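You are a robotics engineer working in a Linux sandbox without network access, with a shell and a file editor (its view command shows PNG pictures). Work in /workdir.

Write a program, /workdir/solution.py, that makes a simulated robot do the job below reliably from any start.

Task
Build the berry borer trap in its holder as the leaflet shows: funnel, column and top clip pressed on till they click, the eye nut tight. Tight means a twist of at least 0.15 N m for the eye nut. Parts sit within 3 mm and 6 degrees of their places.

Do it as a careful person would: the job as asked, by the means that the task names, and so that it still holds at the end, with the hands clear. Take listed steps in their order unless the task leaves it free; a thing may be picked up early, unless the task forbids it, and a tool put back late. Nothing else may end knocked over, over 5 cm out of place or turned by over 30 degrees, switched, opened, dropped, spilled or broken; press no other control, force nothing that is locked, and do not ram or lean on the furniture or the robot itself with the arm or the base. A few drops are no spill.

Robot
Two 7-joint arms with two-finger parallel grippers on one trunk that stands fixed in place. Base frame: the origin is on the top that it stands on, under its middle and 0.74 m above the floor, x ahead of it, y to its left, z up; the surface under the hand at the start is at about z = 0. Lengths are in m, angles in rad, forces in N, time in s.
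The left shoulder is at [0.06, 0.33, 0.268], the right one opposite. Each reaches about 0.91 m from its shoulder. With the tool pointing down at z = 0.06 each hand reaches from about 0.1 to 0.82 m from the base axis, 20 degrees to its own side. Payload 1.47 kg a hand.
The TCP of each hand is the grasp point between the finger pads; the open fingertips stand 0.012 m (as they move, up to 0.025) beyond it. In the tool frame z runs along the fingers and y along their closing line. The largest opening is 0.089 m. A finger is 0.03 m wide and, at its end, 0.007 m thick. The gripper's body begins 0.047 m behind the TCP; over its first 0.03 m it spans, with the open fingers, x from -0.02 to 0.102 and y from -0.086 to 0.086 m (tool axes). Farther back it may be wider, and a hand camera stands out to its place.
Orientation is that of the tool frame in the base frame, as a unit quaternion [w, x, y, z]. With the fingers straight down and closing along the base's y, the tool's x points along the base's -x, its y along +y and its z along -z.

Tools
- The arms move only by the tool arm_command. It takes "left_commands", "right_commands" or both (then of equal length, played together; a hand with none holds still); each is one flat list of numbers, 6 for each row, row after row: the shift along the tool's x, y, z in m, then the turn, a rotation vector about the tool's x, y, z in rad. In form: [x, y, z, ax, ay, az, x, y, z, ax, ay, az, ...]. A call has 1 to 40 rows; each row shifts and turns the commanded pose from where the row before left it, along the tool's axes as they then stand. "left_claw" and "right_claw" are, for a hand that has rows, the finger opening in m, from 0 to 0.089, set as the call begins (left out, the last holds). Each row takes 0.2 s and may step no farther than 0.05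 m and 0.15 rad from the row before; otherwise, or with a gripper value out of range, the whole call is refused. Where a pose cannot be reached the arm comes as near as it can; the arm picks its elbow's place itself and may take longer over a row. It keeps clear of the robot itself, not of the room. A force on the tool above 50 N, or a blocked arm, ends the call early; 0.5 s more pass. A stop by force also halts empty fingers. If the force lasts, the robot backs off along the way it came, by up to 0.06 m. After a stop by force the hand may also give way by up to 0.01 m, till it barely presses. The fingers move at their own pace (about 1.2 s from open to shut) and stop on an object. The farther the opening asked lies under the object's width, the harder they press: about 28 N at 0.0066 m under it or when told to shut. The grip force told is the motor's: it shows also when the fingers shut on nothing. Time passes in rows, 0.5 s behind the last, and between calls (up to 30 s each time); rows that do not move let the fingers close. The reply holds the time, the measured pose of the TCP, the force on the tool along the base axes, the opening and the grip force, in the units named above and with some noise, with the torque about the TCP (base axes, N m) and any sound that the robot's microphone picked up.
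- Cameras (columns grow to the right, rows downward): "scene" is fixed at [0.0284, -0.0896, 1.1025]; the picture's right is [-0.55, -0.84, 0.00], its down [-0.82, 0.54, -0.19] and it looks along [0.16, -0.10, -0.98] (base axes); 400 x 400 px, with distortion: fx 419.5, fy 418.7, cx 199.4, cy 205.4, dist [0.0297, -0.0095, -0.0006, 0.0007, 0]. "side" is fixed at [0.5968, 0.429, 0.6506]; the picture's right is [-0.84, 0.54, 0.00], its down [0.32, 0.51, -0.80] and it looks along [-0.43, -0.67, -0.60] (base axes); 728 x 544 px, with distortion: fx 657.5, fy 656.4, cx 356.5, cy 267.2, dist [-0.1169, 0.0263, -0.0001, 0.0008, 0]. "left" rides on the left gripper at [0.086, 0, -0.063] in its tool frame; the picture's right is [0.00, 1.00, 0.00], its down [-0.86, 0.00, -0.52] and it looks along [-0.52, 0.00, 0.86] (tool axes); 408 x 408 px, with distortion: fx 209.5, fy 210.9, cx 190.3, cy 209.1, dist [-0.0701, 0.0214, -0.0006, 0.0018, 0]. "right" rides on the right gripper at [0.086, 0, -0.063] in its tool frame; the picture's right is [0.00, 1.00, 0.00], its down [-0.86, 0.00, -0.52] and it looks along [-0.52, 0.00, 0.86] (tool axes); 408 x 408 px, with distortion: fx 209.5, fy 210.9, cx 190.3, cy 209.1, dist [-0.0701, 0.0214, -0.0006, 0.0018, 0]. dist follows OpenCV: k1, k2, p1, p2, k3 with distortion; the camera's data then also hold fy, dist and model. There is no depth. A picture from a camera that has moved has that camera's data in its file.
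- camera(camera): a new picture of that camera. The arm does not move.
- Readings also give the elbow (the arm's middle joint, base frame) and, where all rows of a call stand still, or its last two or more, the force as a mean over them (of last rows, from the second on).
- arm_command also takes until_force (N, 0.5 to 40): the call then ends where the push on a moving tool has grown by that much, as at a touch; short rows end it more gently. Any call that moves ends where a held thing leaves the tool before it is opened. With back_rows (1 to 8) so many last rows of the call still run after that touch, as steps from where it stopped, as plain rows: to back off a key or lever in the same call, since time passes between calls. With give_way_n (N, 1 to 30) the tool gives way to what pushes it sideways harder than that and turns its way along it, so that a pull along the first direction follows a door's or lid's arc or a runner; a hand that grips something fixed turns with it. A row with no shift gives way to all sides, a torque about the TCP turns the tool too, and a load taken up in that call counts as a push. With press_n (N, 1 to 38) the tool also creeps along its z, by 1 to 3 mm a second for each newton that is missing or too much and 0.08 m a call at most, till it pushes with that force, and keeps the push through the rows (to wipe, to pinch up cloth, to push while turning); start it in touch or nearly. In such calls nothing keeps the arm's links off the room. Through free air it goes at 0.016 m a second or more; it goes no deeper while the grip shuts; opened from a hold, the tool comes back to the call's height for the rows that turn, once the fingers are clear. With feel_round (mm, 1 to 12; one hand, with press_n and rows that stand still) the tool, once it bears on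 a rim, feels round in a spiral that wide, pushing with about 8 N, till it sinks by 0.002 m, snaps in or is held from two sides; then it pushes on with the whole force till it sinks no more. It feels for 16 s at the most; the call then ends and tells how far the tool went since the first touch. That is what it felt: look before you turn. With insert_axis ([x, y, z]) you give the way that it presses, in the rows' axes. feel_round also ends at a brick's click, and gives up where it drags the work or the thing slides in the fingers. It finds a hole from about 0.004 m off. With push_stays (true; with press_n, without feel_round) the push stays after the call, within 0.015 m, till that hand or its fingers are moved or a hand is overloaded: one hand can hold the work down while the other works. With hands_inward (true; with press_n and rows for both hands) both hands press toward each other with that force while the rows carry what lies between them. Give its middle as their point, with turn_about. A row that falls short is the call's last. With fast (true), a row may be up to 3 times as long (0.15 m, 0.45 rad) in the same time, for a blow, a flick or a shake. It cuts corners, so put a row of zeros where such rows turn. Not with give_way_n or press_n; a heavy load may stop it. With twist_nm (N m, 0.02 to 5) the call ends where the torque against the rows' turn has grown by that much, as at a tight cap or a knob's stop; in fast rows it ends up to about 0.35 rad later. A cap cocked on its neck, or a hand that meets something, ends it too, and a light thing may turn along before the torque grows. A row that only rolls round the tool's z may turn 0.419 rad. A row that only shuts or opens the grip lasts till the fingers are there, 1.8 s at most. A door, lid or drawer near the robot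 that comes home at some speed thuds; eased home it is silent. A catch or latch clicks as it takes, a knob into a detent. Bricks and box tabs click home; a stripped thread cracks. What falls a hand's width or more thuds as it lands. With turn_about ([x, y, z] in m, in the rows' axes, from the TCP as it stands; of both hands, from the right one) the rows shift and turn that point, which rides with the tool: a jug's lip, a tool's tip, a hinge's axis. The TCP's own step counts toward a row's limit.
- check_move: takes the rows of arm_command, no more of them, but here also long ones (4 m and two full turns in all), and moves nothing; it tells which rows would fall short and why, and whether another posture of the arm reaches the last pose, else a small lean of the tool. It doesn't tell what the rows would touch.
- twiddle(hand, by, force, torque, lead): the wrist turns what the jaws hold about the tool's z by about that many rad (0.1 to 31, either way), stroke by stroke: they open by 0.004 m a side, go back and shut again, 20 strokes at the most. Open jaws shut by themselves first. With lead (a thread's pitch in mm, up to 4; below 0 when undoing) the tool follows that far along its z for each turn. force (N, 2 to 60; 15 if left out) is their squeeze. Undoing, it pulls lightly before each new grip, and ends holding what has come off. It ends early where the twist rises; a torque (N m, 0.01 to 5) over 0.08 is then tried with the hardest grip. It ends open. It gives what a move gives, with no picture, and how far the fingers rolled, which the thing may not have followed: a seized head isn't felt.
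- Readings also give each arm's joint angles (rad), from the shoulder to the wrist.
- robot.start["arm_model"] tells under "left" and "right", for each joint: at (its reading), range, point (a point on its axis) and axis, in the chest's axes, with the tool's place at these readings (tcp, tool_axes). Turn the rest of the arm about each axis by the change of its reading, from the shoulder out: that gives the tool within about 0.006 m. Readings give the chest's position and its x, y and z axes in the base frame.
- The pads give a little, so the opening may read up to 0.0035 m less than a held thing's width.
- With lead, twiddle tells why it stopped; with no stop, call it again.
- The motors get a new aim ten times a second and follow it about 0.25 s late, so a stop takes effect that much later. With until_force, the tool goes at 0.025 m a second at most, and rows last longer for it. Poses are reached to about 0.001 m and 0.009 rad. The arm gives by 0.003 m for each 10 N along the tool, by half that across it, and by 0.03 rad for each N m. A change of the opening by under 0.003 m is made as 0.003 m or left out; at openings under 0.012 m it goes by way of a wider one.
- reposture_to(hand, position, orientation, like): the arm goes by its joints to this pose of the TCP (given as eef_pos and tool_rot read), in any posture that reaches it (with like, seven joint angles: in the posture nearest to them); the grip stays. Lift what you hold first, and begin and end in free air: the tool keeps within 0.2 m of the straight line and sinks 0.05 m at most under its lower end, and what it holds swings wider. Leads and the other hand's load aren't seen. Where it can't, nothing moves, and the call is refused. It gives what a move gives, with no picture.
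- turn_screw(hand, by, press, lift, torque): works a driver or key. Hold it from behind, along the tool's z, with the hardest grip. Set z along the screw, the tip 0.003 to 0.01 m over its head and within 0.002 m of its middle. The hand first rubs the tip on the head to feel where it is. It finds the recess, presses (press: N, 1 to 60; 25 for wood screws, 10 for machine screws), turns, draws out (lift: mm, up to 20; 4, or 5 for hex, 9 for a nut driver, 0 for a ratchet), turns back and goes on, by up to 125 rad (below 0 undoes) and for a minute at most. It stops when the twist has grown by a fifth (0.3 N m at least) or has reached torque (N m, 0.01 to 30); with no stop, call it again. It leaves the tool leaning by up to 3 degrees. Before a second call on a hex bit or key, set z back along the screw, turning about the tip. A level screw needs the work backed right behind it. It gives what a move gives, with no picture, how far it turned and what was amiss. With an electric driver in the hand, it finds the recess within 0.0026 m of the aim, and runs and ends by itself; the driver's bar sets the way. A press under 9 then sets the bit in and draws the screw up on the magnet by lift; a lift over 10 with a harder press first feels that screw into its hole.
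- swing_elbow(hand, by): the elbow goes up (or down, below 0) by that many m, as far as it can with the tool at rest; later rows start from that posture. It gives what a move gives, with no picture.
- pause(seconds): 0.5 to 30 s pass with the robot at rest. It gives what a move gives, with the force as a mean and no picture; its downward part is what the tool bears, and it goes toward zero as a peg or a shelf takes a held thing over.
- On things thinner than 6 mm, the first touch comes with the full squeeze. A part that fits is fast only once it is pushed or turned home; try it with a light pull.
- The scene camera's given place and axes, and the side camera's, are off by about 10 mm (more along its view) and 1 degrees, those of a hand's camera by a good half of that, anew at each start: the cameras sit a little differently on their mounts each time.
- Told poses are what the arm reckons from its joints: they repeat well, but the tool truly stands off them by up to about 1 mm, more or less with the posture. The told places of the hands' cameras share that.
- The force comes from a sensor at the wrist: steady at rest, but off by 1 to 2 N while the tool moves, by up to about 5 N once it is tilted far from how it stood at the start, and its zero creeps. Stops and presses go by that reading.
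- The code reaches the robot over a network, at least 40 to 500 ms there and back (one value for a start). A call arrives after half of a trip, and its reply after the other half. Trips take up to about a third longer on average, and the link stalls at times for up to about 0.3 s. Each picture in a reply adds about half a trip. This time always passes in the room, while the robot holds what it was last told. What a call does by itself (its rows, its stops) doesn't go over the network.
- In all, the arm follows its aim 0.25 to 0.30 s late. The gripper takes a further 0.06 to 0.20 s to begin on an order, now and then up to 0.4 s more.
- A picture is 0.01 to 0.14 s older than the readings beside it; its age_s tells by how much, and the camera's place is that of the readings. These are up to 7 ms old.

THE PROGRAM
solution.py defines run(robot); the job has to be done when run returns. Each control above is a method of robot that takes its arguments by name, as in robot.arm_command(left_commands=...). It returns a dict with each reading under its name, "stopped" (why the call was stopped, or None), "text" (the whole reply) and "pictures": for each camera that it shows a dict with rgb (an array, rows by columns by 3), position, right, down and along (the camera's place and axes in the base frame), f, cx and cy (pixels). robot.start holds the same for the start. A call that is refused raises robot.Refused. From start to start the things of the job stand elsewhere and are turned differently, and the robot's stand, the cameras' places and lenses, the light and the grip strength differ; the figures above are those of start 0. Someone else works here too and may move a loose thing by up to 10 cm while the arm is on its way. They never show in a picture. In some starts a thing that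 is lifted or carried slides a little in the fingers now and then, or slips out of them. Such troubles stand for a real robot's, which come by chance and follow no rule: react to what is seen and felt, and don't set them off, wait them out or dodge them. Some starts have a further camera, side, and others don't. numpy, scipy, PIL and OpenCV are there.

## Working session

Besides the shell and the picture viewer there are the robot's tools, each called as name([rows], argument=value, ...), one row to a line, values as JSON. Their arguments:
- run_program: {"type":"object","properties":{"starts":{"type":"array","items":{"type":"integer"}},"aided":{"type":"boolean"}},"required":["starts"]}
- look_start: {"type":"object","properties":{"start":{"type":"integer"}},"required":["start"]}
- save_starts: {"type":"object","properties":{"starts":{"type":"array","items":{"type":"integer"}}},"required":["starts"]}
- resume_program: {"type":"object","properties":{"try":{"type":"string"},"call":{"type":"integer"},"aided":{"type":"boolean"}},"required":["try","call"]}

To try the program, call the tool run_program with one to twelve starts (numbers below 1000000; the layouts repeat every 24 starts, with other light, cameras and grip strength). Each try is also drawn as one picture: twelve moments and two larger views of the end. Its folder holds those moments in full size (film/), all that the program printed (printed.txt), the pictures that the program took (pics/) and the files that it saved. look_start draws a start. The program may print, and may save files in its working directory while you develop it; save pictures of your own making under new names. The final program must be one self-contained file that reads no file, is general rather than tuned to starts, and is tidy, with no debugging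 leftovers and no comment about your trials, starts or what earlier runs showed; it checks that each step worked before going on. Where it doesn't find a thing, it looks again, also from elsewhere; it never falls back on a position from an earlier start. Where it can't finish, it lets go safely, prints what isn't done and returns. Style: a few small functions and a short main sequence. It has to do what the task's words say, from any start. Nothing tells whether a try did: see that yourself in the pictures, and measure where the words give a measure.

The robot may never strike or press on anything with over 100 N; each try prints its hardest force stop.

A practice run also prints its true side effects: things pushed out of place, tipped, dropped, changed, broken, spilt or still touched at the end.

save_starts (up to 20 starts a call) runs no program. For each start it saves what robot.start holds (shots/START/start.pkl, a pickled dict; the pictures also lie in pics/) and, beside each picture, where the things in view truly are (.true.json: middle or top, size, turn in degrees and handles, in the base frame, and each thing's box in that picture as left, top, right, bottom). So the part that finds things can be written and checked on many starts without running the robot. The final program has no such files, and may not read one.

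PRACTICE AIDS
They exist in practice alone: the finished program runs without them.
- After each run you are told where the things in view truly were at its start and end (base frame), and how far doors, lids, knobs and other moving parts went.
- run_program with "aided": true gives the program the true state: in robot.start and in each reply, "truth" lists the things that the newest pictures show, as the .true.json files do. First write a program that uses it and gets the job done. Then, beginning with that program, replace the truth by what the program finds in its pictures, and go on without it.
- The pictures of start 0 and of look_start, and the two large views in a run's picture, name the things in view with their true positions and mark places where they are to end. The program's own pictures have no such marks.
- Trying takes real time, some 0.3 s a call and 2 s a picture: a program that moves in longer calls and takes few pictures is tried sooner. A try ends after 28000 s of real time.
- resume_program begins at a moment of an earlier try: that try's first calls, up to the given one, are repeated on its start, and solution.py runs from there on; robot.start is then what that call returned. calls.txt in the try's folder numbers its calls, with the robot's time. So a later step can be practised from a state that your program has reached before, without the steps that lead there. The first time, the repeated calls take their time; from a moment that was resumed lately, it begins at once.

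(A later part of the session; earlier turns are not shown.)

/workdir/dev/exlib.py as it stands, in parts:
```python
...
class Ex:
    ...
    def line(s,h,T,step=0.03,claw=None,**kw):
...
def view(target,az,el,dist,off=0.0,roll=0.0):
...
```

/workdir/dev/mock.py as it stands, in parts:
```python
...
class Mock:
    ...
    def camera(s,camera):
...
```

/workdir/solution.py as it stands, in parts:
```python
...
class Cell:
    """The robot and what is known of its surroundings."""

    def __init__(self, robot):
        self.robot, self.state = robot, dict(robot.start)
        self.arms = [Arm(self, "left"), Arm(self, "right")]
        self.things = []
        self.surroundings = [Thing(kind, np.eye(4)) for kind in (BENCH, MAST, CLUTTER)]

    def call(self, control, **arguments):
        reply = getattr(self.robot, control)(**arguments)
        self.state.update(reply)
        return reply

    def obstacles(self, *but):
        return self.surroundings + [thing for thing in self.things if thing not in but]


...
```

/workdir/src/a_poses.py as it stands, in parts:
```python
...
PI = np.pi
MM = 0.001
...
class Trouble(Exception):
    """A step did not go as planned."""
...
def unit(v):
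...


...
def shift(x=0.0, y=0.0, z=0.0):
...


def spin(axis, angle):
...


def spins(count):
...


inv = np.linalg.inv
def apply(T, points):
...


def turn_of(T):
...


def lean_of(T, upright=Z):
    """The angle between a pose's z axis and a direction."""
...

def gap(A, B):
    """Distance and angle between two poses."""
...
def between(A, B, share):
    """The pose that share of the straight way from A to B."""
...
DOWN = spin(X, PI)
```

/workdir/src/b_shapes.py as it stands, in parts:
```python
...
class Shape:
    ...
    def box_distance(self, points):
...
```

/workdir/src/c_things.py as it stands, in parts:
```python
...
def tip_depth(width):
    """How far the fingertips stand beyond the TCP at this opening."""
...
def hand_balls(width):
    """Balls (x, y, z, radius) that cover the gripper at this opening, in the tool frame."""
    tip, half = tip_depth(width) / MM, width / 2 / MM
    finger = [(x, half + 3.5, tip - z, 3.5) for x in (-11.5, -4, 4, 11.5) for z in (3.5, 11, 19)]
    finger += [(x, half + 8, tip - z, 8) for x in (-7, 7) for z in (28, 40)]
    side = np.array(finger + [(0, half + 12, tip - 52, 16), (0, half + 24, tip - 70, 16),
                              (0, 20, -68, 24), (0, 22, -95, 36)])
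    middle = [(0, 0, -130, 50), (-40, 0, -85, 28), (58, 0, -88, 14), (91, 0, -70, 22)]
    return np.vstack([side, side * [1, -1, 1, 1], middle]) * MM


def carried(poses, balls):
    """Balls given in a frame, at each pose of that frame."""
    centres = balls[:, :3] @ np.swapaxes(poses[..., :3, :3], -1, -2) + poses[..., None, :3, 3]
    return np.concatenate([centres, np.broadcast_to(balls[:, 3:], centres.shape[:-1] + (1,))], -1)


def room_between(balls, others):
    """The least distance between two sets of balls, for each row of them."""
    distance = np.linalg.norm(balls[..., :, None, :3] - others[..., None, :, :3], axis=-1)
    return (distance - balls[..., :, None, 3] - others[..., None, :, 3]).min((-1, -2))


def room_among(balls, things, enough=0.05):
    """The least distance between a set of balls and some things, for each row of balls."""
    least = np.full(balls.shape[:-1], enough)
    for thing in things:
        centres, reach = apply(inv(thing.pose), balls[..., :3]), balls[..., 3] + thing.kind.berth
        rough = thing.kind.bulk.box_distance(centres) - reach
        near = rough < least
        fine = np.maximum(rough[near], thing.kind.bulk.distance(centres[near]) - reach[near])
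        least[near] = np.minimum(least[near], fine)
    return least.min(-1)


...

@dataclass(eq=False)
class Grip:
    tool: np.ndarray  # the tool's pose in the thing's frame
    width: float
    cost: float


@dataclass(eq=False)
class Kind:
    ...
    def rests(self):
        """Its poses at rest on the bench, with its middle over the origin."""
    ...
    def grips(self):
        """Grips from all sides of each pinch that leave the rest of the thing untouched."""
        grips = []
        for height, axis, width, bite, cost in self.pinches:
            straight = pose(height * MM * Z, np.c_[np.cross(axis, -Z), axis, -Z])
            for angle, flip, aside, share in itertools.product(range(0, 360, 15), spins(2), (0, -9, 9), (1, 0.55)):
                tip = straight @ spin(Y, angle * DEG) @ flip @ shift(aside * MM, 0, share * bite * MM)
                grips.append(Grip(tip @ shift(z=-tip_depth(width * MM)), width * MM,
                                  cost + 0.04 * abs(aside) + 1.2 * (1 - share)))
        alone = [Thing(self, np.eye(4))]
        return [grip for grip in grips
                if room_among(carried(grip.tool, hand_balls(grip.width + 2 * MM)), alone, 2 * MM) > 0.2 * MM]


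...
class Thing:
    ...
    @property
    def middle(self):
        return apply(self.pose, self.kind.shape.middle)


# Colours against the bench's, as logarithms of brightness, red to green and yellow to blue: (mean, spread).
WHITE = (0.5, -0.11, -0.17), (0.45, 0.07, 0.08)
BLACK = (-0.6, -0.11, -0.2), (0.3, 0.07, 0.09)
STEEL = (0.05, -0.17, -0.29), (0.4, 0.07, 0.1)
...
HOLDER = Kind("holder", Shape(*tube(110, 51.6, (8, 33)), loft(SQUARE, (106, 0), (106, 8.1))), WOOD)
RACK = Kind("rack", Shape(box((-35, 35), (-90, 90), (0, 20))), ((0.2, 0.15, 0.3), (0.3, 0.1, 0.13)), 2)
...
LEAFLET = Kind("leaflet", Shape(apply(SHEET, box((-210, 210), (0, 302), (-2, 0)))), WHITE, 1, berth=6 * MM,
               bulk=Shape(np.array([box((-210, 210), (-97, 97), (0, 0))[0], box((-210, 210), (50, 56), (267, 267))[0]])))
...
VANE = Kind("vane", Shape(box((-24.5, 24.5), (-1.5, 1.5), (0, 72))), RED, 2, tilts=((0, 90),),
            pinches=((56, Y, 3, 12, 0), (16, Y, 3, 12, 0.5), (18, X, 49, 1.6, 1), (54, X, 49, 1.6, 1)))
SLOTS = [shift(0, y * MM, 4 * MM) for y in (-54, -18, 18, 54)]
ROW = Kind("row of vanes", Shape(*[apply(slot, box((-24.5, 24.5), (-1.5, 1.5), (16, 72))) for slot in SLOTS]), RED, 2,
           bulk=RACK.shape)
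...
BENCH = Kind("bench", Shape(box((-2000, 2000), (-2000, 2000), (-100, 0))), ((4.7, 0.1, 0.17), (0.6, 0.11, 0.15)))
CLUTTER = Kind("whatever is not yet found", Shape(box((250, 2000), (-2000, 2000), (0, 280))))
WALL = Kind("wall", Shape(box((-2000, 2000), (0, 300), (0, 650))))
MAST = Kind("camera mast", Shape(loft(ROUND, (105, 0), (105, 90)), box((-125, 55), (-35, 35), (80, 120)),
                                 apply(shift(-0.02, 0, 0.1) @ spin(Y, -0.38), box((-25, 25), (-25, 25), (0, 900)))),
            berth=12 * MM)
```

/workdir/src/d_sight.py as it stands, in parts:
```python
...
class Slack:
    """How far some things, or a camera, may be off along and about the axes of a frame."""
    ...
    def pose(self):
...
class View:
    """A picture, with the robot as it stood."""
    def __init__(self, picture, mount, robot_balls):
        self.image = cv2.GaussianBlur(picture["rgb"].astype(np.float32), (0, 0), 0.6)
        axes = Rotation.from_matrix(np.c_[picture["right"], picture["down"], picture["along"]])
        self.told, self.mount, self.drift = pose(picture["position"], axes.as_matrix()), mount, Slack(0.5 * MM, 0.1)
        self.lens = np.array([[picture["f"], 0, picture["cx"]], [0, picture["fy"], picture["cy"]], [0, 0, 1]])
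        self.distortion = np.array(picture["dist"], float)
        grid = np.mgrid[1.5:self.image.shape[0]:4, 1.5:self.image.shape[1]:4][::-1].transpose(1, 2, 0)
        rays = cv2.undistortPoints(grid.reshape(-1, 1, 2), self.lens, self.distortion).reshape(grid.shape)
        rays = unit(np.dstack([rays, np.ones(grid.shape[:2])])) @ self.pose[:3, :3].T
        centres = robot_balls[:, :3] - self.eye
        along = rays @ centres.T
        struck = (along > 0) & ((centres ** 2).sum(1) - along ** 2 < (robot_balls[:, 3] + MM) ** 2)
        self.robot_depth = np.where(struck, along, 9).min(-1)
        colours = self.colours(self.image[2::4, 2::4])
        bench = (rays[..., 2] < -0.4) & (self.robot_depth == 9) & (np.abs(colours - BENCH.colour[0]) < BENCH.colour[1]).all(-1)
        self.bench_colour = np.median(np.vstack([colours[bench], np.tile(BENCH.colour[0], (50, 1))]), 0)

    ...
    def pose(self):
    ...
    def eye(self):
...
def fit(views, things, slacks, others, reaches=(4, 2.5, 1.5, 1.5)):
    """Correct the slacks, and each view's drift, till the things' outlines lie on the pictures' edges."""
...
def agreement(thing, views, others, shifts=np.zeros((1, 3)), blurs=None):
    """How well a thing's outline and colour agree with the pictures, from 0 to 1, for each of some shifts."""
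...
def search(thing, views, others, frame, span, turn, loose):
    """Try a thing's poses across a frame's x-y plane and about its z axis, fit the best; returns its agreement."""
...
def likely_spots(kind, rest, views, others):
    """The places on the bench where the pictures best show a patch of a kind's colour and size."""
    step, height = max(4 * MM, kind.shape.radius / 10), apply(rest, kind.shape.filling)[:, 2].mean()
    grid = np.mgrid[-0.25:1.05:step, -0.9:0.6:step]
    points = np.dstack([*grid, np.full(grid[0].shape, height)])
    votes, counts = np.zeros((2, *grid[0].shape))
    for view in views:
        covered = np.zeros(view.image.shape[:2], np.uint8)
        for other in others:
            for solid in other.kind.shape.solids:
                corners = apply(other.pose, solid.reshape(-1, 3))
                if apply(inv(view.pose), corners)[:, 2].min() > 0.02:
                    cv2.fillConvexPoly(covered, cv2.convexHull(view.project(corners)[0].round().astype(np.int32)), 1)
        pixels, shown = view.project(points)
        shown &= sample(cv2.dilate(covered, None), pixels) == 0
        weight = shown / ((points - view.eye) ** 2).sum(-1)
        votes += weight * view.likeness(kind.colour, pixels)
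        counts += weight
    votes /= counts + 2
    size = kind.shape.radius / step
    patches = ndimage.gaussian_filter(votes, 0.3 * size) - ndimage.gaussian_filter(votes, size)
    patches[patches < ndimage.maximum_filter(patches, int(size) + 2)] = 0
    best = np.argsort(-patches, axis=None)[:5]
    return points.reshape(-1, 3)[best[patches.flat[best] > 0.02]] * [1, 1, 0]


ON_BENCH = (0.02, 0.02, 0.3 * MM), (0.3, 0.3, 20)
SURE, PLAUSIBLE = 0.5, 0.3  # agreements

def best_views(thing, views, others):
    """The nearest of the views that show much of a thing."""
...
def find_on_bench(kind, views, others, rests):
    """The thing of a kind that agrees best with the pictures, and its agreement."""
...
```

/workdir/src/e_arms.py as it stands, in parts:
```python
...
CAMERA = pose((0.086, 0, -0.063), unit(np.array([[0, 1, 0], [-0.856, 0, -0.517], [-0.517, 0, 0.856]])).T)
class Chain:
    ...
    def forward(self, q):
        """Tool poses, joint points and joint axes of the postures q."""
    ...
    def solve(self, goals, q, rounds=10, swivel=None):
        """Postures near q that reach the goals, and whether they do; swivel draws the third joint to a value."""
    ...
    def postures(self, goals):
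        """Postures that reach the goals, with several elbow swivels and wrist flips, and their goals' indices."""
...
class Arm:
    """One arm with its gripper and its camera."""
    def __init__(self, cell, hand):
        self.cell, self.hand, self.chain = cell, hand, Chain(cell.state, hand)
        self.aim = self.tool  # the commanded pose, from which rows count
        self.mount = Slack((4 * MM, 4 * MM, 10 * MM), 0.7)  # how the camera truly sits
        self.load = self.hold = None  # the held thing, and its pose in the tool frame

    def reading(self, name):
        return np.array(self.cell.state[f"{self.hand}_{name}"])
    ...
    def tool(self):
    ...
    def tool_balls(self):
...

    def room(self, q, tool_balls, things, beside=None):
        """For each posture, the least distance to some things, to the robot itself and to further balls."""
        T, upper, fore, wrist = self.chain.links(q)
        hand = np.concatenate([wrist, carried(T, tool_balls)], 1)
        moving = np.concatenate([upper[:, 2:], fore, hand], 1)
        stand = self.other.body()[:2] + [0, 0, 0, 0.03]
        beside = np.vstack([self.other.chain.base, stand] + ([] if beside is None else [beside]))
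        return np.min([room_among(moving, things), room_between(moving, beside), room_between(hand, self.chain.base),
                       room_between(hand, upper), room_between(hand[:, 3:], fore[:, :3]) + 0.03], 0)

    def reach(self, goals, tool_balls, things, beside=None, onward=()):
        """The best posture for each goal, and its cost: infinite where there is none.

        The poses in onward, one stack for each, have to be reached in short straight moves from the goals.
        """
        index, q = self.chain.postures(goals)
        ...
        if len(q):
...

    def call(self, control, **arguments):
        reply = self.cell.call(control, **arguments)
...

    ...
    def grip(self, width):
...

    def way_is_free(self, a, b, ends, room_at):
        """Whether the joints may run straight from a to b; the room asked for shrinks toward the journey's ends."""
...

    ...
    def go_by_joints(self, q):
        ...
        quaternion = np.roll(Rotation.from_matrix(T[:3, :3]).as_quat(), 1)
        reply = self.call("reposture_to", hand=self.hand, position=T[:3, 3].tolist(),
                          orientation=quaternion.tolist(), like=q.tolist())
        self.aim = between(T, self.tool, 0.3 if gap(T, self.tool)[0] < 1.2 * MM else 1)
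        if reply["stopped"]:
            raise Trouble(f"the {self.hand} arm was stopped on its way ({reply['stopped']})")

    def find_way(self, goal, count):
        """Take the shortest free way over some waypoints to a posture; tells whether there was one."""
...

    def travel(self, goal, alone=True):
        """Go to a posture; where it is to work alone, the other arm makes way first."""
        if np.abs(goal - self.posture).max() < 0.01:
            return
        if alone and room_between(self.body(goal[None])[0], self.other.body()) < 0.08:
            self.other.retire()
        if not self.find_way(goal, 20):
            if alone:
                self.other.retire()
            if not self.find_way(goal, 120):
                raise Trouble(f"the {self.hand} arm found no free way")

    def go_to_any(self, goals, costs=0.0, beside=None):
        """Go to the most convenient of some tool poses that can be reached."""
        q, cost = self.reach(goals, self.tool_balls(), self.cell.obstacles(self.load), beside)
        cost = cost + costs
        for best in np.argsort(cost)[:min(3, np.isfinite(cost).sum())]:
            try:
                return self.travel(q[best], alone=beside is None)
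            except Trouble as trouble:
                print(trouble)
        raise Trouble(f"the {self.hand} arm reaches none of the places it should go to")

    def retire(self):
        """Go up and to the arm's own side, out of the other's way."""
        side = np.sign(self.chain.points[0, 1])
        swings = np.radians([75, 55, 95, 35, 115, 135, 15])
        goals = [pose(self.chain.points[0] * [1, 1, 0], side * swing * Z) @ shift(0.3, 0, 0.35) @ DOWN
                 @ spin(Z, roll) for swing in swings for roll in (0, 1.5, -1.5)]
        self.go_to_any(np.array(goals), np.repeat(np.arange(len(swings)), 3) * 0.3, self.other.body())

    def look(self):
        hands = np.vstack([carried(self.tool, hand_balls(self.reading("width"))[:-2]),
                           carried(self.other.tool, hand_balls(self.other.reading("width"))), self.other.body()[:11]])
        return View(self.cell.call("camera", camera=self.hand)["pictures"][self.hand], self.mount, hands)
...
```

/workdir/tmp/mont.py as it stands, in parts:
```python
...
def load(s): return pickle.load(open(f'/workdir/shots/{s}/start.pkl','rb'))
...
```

```bash
cd /workdir; python3 - <<'E'
s=open('src/c_things.py').read()
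s=s.replace('''    centres = balls[:, :3] @ np.swapaxes(poses[..., :3, :3], -1, -2) + poses[..., None, :3, 3]
    return np.concatenate([centres, np.broadcast_to(balls[:, 3:], centres.shape[:-1] + (1,))], -1)''','''    centres = balls[..., :3] @ np.swapaxes(poses[..., :3, :3], -1, -2) + poses[..., None, :3, 3]
    return np.concatenate([centres, np.broadcast_to(balls[..., 3:], centres.shape[:-1] + (1,))], -1)''')
s=s.replace('''    distance = np.linalg.norm(balls[..., :, None, :3] - others[..., None, :, :3], axis=-1)
    return (distance - balls[..., :, None, 3] - others[..., None, :, 3]).min((-1, -2))''','''    least = np.inf
    for other in np.moveaxis(others, -2, 0)[..., None, :]:
        offsets = balls[..., :3] - other[..., :3]
        least = np.minimum(least, np.sqrt(np.einsum("...i,...i", offsets, offsets)) - other[..., 3])
    return (least - balls[..., 3]).min(-1)''')
s=s.replace('''    least = np.full(balls.shape[:-1], enough)
    for thing in things:
        centres, reach = apply(inv(thing.pose), balls[..., :3]), balls[..., 3] + thing.kind.berth
        rough = thing.kind.bulk.box_distance(centres) - reach
        near = rough < least
        fine = np.maximum(rough[near], thing.kind.bulk.distance(centres[near]) - reach[near])
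        least[near] = np.minimum(least[near], fine)
    return least.min(-1)''','''    rows = balls.reshape(-1, *balls.shape[-2:])
    least = np.full(len(rows), enough)
    for thing in things:
        centres, reach = apply(inv(thing.pose), rows[..., :3]), rows[..., 3] + thing.kind.berth
        room = thing.kind.bulk.box_distance(centres) - reach
        near = (room < least[:, None]) & (least[:, None] > -0.01)
        room[near] = np.maximum(room[near], thing.kind.bulk.distance(centres[near]) - reach[near])
        least = np.minimum(least, room.min(1))
    return least.reshape(balls.shape[:-2])''')
s=s.replace('''@dataclass(eq=False)
class Grip:
    tool: np.ndarray  # the tool's pose in the thing's frame
    width: float
    cost: float


''','''GRIP = np.dtype([("tool", float, (4, 4)), ("width", float), ("cost", float)])  # tool: its pose in the thing's frame
AJAR = 14 * MM  # how much wider than a thing the fingers open


''')
s=s.replace('''                grips.append(Grip(tip @ shift(z=-tip_depth(width * MM)), width * MM,
                                  cost + 0.04 * abs(aside) + 1.2 * (1 - share)))
        alone = [Thing(self, np.eye(4))]
        return [grip for grip in grips
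                if room_among(carried(grip.tool, hand_balls(grip.width + 2 * MM)), alone, 2 * MM) > 0.2 * MM]''','''                grips.append((tip @ shift(z=-tip_depth(width * MM)), width * MM,
                              cost + 0.04 * abs(aside) + 1.2 * (1 - share)))
        grips = np.array(grips, GRIP)
        hands = [carried(grips["tool"] @ shift(z=-back), hand_balls(grips["width"] + wider))
                 for back, wider in ((0, 2 * MM), (0, AJAR), (12 * MM, AJAR), (25 * MM, AJAR))]
        return grips[room_among(np.concatenate(hands, 1), [Thing(self, np.eye(4))], 2 * MM) > 0.2 * MM]''')
s=s.replace('''    tip, half = tip_depth(width) / MM, width / 2 / MM
    finger = [(x, half + 3.5, tip - z, 3.5) for x in (-11.5, -4, 4, 11.5) for z in (3.5, 11, 19)]
    finger += [(x, half + 8, tip - z, 8) for x in (-7, 7) for z in (28, 40)]
    side = np.array(finger + [(0, half + 12, tip - 52, 16), (0, half + 24, tip - 70, 16),
                              (0, 20, -68, 24), (0, 22, -95, 36)])
    middle = [(0, 0, -130, 50), (-40, 0, -85, 28), (58, 0, -88, 14), (91, 0, -70, 22)]
    return np.vstack([side, side * [1, -1, 1, 1], middle]) * MM
''','''    finger = [(x, 3.5, -z, 3.5) for x in (-11.5, -4, 4, 11.5) for z in (3.5, 11, 19)]
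    finger += [(x, 8, -z, 8) for x in (-7, 7) for z in (28, 40)] + [(0, 12, -52, 16), (0, 24, -70, 16)]
    finger = np.array(finger) * MM + np.stack([0 * width, width / 2, tip_depth(width), 0 * width], -1)[..., None, :]
    body = np.array([(0, y * side, z, r) for side in (1, -1) for y, z, r in ((20, -68, 24), (22, -95, 36))]
                    + [(0, 0, -130, 50), (-40, 0, -85, 28), (58, 0, -88, 14), (91, 0, -70, 22)]) * MM
    return np.concatenate([finger, finger * [1, -1, 1, 1], np.broadcast_to(body, np.shape(width) + body.shape)], -2)
''').replace('cover the gripper at this opening, in the tool frame.','cover the gripper at each opening, in the tool frame; the last two, its camera.')
s=s.replace('''    def middle(self):
        return apply(self.pose, self.kind.shape.middle)
''','''    def middle(self):
        return apply(self.pose, self.kind.shape.middle)

    @property
    def name(self):
        return self.kind.name
''')
open('src/c_things.py','w').write(s)

s=open('src/e_arms.py').read()
a=s.index('    def reach(self'); b=s.index('    def call(self')
s=s[:a]+'''    def reach(self, ways, tool_balls, things, costs=0.0, beside=None, count=60):
        """For the cheapest of some ways, the best posture to begin each, and the cost: infinite where there is none.

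        A way is a row of tool poses, short straight moves apart.
        """
        balls = np.broadcast_to(tool_balls, (len(ways), *tool_balls.shape[-2:]))
        best, totals, costs = np.zeros((len(ways), 7)), np.full(len(ways), np.inf), np.broadcast_to(costs, len(ways))
        tried = np.argsort(costs, kind="stable")[:np.isfinite(costs).sum()]
        hands = carried(ways[tried, 0], balls[tried])
        free = (room_among(hands, things, MM) > 0) & (room_between(hands, self.others_balls(beside)) > 0)
        tried = tried[free][:count]
        if len(tried):
            index, q = self.chain.postures(ways[tried, 0])
            index, further, room, spare = tried[index], q, np.inf, np.inf
            for poses in np.moveaxis(ways[index], 1, 0) if len(q) else ():
                before, (further, good) = further, self.chain.solve(poses, further, 8)
                good &= np.abs(further - before).max(1) < 1
                room = np.minimum(room, np.where(good, self.room(further, balls[index], things, beside), -1))
                spare = np.minimum(spare, self.chain.spare(further))
            cost = (0.4 * np.abs(q[:, 2]) + 0.1 * np.abs(q[:, 4]) + 0.03 * np.abs(q - self.posture).sum(1)
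                    + 3 * np.maximum(0.3 - spare, 0) + np.where(room > 0, 0.004 / (room + 0.003), np.inf))
            order = np.argsort(-cost)
            best[index[order]], totals[index[order]] = q[order], cost[order]
        for failed in self.failures:
            distance, angle = gap(ways, failed)
            totals += 2 * ((distance < 0.02) & (angle < 0.3)).any(1)
        return best, totals + costs

'''+s[b:]
s=s.replace('''        stand = self.other.body()[:2] + [0, 0, 0, 0.03]
        beside = np.vstack([self.other.chain.base, stand] + ([] if beside is None else [beside]))
        return np.min([room_among(moving, things), room_between(moving, beside), room_between(hand, self.chain.base),
                       room_between(hand, upper), room_between(hand[:, 3:], fore[:, :3]) + 0.03], 0)''','''        return np.min([room_among(moving, things), room_between(moving, self.others_balls(beside)),
                       room_between(hand, self.chain.base), room_between(hand, upper),
                       room_between(hand[:, 3:], fore[:, :3]) + 0.03], 0)''')
s=s.replace('''    def room(self, q''','''    def others_balls(self, beside):
        """The part of the other arm that cannot make way, and further balls."""
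        return np.vstack([self.other.chain.base, [*self.other.chain.points[1], 0.11]] + ([] if beside is None else [beside]))

    def room(self, q''')
s=s.replace('''        self.load = self.hold = None  # the held thing, and its pose in the tool frame
''','''        self.load = self.hold = None  # the held thing, and its pose in the tool frame
        self.failures = []  # tool poses that it did not get to
''')
a=s.index('    def call(self'); b=s.index('    def way_is_free')
s=s[:a]+'''    def steer(self, goal, control, **arguments):
        """Call a control that takes the tool toward a pose; tells why the move was stopped, if it was."""
        stopped = self.cell.call(control, **arguments)["stopped"]
        self.aim = between(goal, self.tool, 0.3 if gap(goal, self.tool)[0] < 1.2 * MM and not stopped else 1)
        if self.load:
            self.load.pose = self.tool @ self.hold
        for arm in self.cell.arms:
            if arm.load and arm.reading("width") < MM:
                self.cell.lose(arm.load)
        return stopped

    def glide(self, goal, step=0.025, turn=0.1, **options):
        """Move straight toward a pose, in rows of a given size; tells why the move was stopped, if it was."""
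        distance, angle = gap(self.aim, goal)
        count = max(1, int(np.ceil(max(distance / step, angle / turn))))
        way = [between(self.aim, goal, i / count) for i in range(min(count, 40) + 1)]
        rows = [inv(a) @ b for a, b in zip(way, way[1:])]
        commands = {f"{self.hand}_commands": [float(v) for row in rows for v in (*row[:3, 3], *turn_of(row))]}
        stopped = self.steer(way[-1], "arm_command", **commands, **options)
        if count > 40 and not stopped and gap(way[-1], self.tool)[0] < 5 * MM:
            return self.glide(goal, step, turn, **options)
        return stopped

    def move(self, goal, **options):
        """Move straight to a pose through free air."""
        stopped = self.glide(goal, **options)
        if stopped or gap(goal, self.tool)[0] > 4 * MM:
            self.failures.append(goal)
            raise Trouble(f"the {self.hand} hand did not get there ({stopped or 'out of reach'})")

    def touch(self, goal, force, step=1.5 * MM):
        """Move slowly toward a pose, till something pushes back; tells whether it did."""
        return bool(self.glide(goal, step, until_force=force))

    def open(self, width):
        self.glide(self.aim, **{f"{self.hand}_claw": float(np.clip(width, 0, 0.089))})

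'''+s[b:]
s=s.replace('''        reply = self.call("reposture_to", hand=self.hand, position=T[:3, 3].tolist(),
                          orientation=quaternion.tolist(), like=q.tolist())
        self.aim = between(T, self.tool, 0.3 if gap(T, self.tool)[0] < 1.2 * MM else 1)
        if reply["stopped"]:
            raise Trouble(f"the {self.hand} arm was stopped on its way ({reply['stopped']})")''','''        stopped = self.steer(T, "reposture_to", hand=self.hand, position=T[:3, 3].tolist(),
                             orientation=quaternion.tolist(), like=q.tolist())
        if stopped:
            raise Trouble(f"the {self.hand} arm was stopped on its way ({stopped})")''')
a=s.index('    def travel(self')
s=s[:a]+'''    def travel(self, goal, alone=True):
        """Go to a posture; tells whether there was a way. Where it is to work alone, the other arm makes way."""
        if np.abs(goal - self.posture).max() < 0.01:
            return True
        crowded = alone and room_between(self.body(goal[None])[0], self.other.body()) < 0.06
        if not crowded and self.find_way(goal, 20):
            return True
        if alone:
            self.other.retire(self.body(goal[None])[0])
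        if not self.find_way(goal, 120):
            self.failures.append(self.chain.forward(goal[None])[0][0])
        return np.abs(goal - self.posture).max() < 0.3

    def go_to_any(self, ways, costs=0.0, beside=None):
        """Go to the beginning of the most convenient of some ways; tells which, or None."""
        for count in (40, 400):
            q, totals = self.reach(ways, self.tool_balls(), self.cell.obstacles(self.load), costs, beside, count)
            for best in np.argsort(totals)[:min(2, np.isfinite(totals).sum())]:
                if self.travel(q[best], alone=beside is None):
                    return best
        return None

    def retire(self, wanted=np.zeros((0, 4))):
        """Go up and to the arm's own side, out of the other's way and of the room that it wants."""
        swings = np.sign(self.chain.points[0, 1]) * np.radians([65, 45, 85, 25, 105, 125, 5])
        goals = [pose(self.chain.points[0] * [1, 1, 0], swing * Z) @ shift(0.3, 0, 0.35) @ DOWN @ roll
                 for swing in swings for roll in spins(4)]
        self.go_to_any(np.array(goals)[:, None], 0.1 * np.arange(len(goals)), np.vstack([self.other.body(), wanted]))

    def look(self):
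        robot = [arm.chain.base for arm in self.cell.arms]
        robot += [arm.body(None, hand_balls(arm.reading("width"))[:-2 if arm is self else None]) for arm in self.cell.arms]
        return View(self.cell.call("camera", camera=self.hand)["pictures"][self.hand], self.mount, np.vstack(robot))
'''
open('src/e_arms.py','w').write(s)

s=open('src/d_sight.py').read()
s=s.replace("Slack(0.5 * MM, 0.1)","Slack(0.8 * MM, 0.15)")
s=s.replace("SURE, PLAUSIBLE = 0.5, 0.3  # agreements","IN_HAND = (0.01, 0.01, 1.5 * MM), (1, 1, 15)  # z along the closing line\nSURE, PLAUSIBLE = 0.33, 0.17  # agreements")
s=s.replace("best = np.argsort(-patches, axis=None)[:5]","best = np.argsort(-patches, axis=None)[:6]").replace("np.mgrid[-0.25:1.05:step","np.mgrid[-0.17:1.05:step")
s=s.replace('''        for other in others:
            for solid in other.kind.shape.solids:''','''        for other in others:
            for solid in (other.kind.bulk if other.kind.berth else other.kind.shape).solids:''')
open('src/d_sight.py','w').write(s)
E
cat > src/f_cell.py <<'E'


# ---------------------------------------------------------------- the work cell

class Cell:
    """The robot and what is known of its surroundings."""

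    def __init__(self, robot):
        self.robot, self.state, self.sounds = robot, dict(robot.start), []
        self.arms = [Arm(self, "left"), Arm(self, "right")]
        self.room = [Thing(BENCH, np.eye(4)), Thing(CLUTTER, np.eye(4))]
        self.things = [Thing(MAST, np.eye(4))]  # all whose place is known
        self.trap = []  # the holder and the parts that are set
        self.slots = []  # the vanes' places in the rack

    def call(self, control, **arguments):
        reply = getattr(self.robot, control)(**arguments)
        self.state.update(reply)
        self.sounds += [line for line in reply["text"].splitlines() if line.startswith("heard")]
        return reply

    def obstacles(self, *but):
        return self.room + [thing for thing in self.things if thing not in but]

    def carrier(self, part):
        return next((arm for arm in self.arms if arm.load is part), None)

    def lose(self, part):
        for arm in self.arms:
            if arm.load is part:
                arm.load = None
        self.things.remove(part)
        raise Trouble(f"the {part.name} is not where it was")

    def look_at(self, target, distance, elevation, shunned=(), arms=None, subject=()):
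        """A picture of a point, or None: from about so far and so high, across the shunned directions.

        Given just one arm, the other stays where it is. The subject's things do not count as hiding the point.
        """
        arms = arms or self.arms
        choices = np.array(list(itertools.product(np.arange(16) * PI / 8, elevation + np.array([0, -0.22, 0.22]),
                                                  distance * np.array([1, 1.25, 1.55]), np.arange(4) * PI / 2)))
        goals = np.array([pose(target) @ spin(Z, azimuth) @ spin(X, PI / 2 + high) @ shift(z=-far) @ spin(Z, roll)
                          @ spin(X, -0.15) for azimuth, high, far, roll in choices])
        sights = goals[:, :3, 3] - target
        costs = 2 * np.abs(choices[:, 1] - elevation) + 2 * (choices[:, 2] / distance - 1)
        costs += sum(2 * (unit(sights[:, :2]) @ unit(direction[:2] + 1e-9)) ** 2 for direction in shunned)
        lines = target + np.linspace(0.25, 1, 12)[:, None] * sights[:, None]
        lines = np.dstack([lines, np.full(lines.shape[:2], 0.01)])
        costs += 4 * (room_among(lines, self.obstacles(*subject)[2:]) < 0)
        ways, plans = (goals @ inv(CAMERA))[:, None], []
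        for arm in arms:
            beside = None if len(arms) > 1 else np.vstack([arm.other.body(), arm.other.body() - [0, 0, 0.06, 0]])
            lean = 0.4 * (1 - ways[:, 0, :3, 2] @ unit(target - arm.chain.points[1]))
            own = costs + lean + 4 * (room_between(lines, arm.other.body()[:-44]) < 0) * (beside is not None)
            plans.append((arm.reach(ways, arm.tool_balls(), self.obstacles(arm.load), own, beside)[1].min(), arm, own, beside))
        for _, arm, own, beside in sorted(plans, key=lambda plan: plan[0]):
            if arm.go_to_any(ways, own, beside) is not None:
                if not arm.load and arm.reading("width") < 0.08:
                    arm.open(0.089)
                return arm.look()
        return None

    def find(self, thing, views, places=()):
        """Find a thing at given places or on the bench: in some pictures, else in more and more new ones."""
        spots = [np.array([x, y, 0.02]) for x in (0.08, 0.36, 0.64) for y in (-0.6, -0.3, 0, 0.25)]
        last = thing.middle * [1, 1, 0] + 0.02 * Z
        targets = [last] * 3 + sorted(spots, key=lambda spot: np.linalg.norm(spot - last))
        results = [(0.0, None)]
        for looks, target in enumerate([None] + targets):
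            if target is not None:
                shunned = [view.eye - target for view in views[-2:]]
                views += filter(None, [self.look_at(target, 0.32, 1.1, shunned)])
            results = [(0.0, None)]
            for place in places:
                there = Thing(thing.kind, place)
                near = best_views(there, views, self.things)
                results.append((search(there, near, self.things, place, 4 * MM, 0.1, ON_BENCH) if near else 0, there))
            if max(rating for rating, _ in results) < SURE:
                results.append(find_on_bench(thing.kind, views, self.things, thing.kind.rests[:None if looks else 1]))
            rating, found = max(results, key=lambda result: result[0])
            if rating > max(SURE - 0.05 - 0.02 * looks, PLAUSIBLE):
                thing.pose = found.pose
                self.things.append(thing)
                return thing
        raise Trouble(f"the {thing.name} is nowhere to be seen")

    def panorama(self):
        for arm in self.arms:
            arm.move(shift(z=0.4 - arm.tool[2, 3]) @ arm.aim)
        views = []
        for roll, arm in itertools.product(spins(4), self.arms):
            station = shift(0.32, 0.62 * arm.chain.points[0, 1], 0.4) @ spin(Z, 0.3) @ roll @ DOWN
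            arm.go_to_any(station[None, None], beside=arm.other.body())
            views.append(arm.look())
        return views

    def adjust(self, views, things, reaches):
        """Fit things on the bench and the cameras' mounts together."""
        slacks = [Slack(*ON_BENCH, pose(thing.middle), [thing]) for thing in things]
        fit(views, things, slacks + [arm.mount for arm in self.arms], self.things, reaches)

    def survey(self, kinds):
        """Find the holder, the leaflet and the wall behind it, calibrate the cameras, and find the parts."""
        views, middle = self.panorama(), shift(0.35, -0.15)
        leaflet, holder = (self.find(Thing(kind, middle), views) for kind in (LEAFLET, HOLDER))
        back = leaflet.pose[:3, 1]
        depth = max([leaflet.middle @ back + 0.13] + [arm.chain.points[0] @ back + 0.17 for arm in self.arms])
        self.room[1], self.trap = Thing(WALL, pose(depth * back * [1, 1, 0], leaflet.pose[:3, :3])), [holder]
        self.room.append(Thing(CLUTTER, shift(-0.3, 0, -0.19)))
        for arm in self.arms * 2:
            shunned = [view.eye - holder.middle for view in views[-2:]]
            views += filter(None, [self.look_at(holder.middle, 0.2, 1.0, shunned, [arm], [holder])
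                                   if arm.other.tool[2, 3] > 0.3 or arm.other.retire() is None else None])
        self.adjust(views, [holder], (14, 10, 7, 4, 2.5, 1.5))
        row = self.find(Thing(ROW, middle), views)
        self.things.remove(row)
        self.slots = [row.pose @ slot for slot in SLOTS]
        vanes = [Thing(VANE, slot) for slot in self.slots]
        racks = [Thing(RACK, row.pose @ shift(y=y * MM)) for y in (-18, 18)]
        self.things += vanes + [max(racks, key=lambda rack: agreement(rack, views, self.things + vanes)[0])]
        parts = [self.find(Thing(kind, middle), views) for kind in kinds]
        self.adjust(views, [holder] + parts, (2.5, 1.5, 1.5))
        self.room.pop()
        return parts + vanes

    def see_again(self, part, view):
        """Fit a loose part to a close picture, and forget its neighbours that the picture shows to be gone."""
        lying = lean_of(part.pose) % PI > 0.1
        turn = PI if lying else 0.1 if part.kind.symmetry == 12 else min(PI / part.kind.symmetry, 0.3 + 1e-9)
        loose = (0.02, 0.02, 0.5 * MM), (1, 1, 20)
        return search(part, [view], self.things, pose(part.middle), 10 * MM, turn, loose)

    def trap_slacks(self):
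        """Each part of the trap may sit a little off, with all that it bears."""
        return [Slack(*((0.7 * MM, 0.5) if i == 1 else (0.3 * MM, 0.2)), thing.pose, self.trap[i:])
                for i, thing in enumerate(self.trap) if i]

    def see_load(self, arm, views, slid=True):
        """Measure where a held part truly is against the trap; where it may have slid, search for it first."""
        part, across = arm.load, arm.tool @ spin(X, PI / 2)
        if slid and search(part, views, self.things, pose(part.middle, across[:3, :3]), 0.022, 0.7, IN_HAND) < PLAUSIBLE:
            part.pose = arm.tool @ arm.hold
            return False
        slack = Slack(*IN_HAND, pose(part.middle, across[:3, :3]), [part])
        fit(views, self.trap + [part], self.trap_slacks() + [slack], self.things)
        arm.hold = inv(arm.tool) @ part.pose
        return agreement(part, views, self.things)[0] > PLAUSIBLE
E
```

```text
(no output)
```

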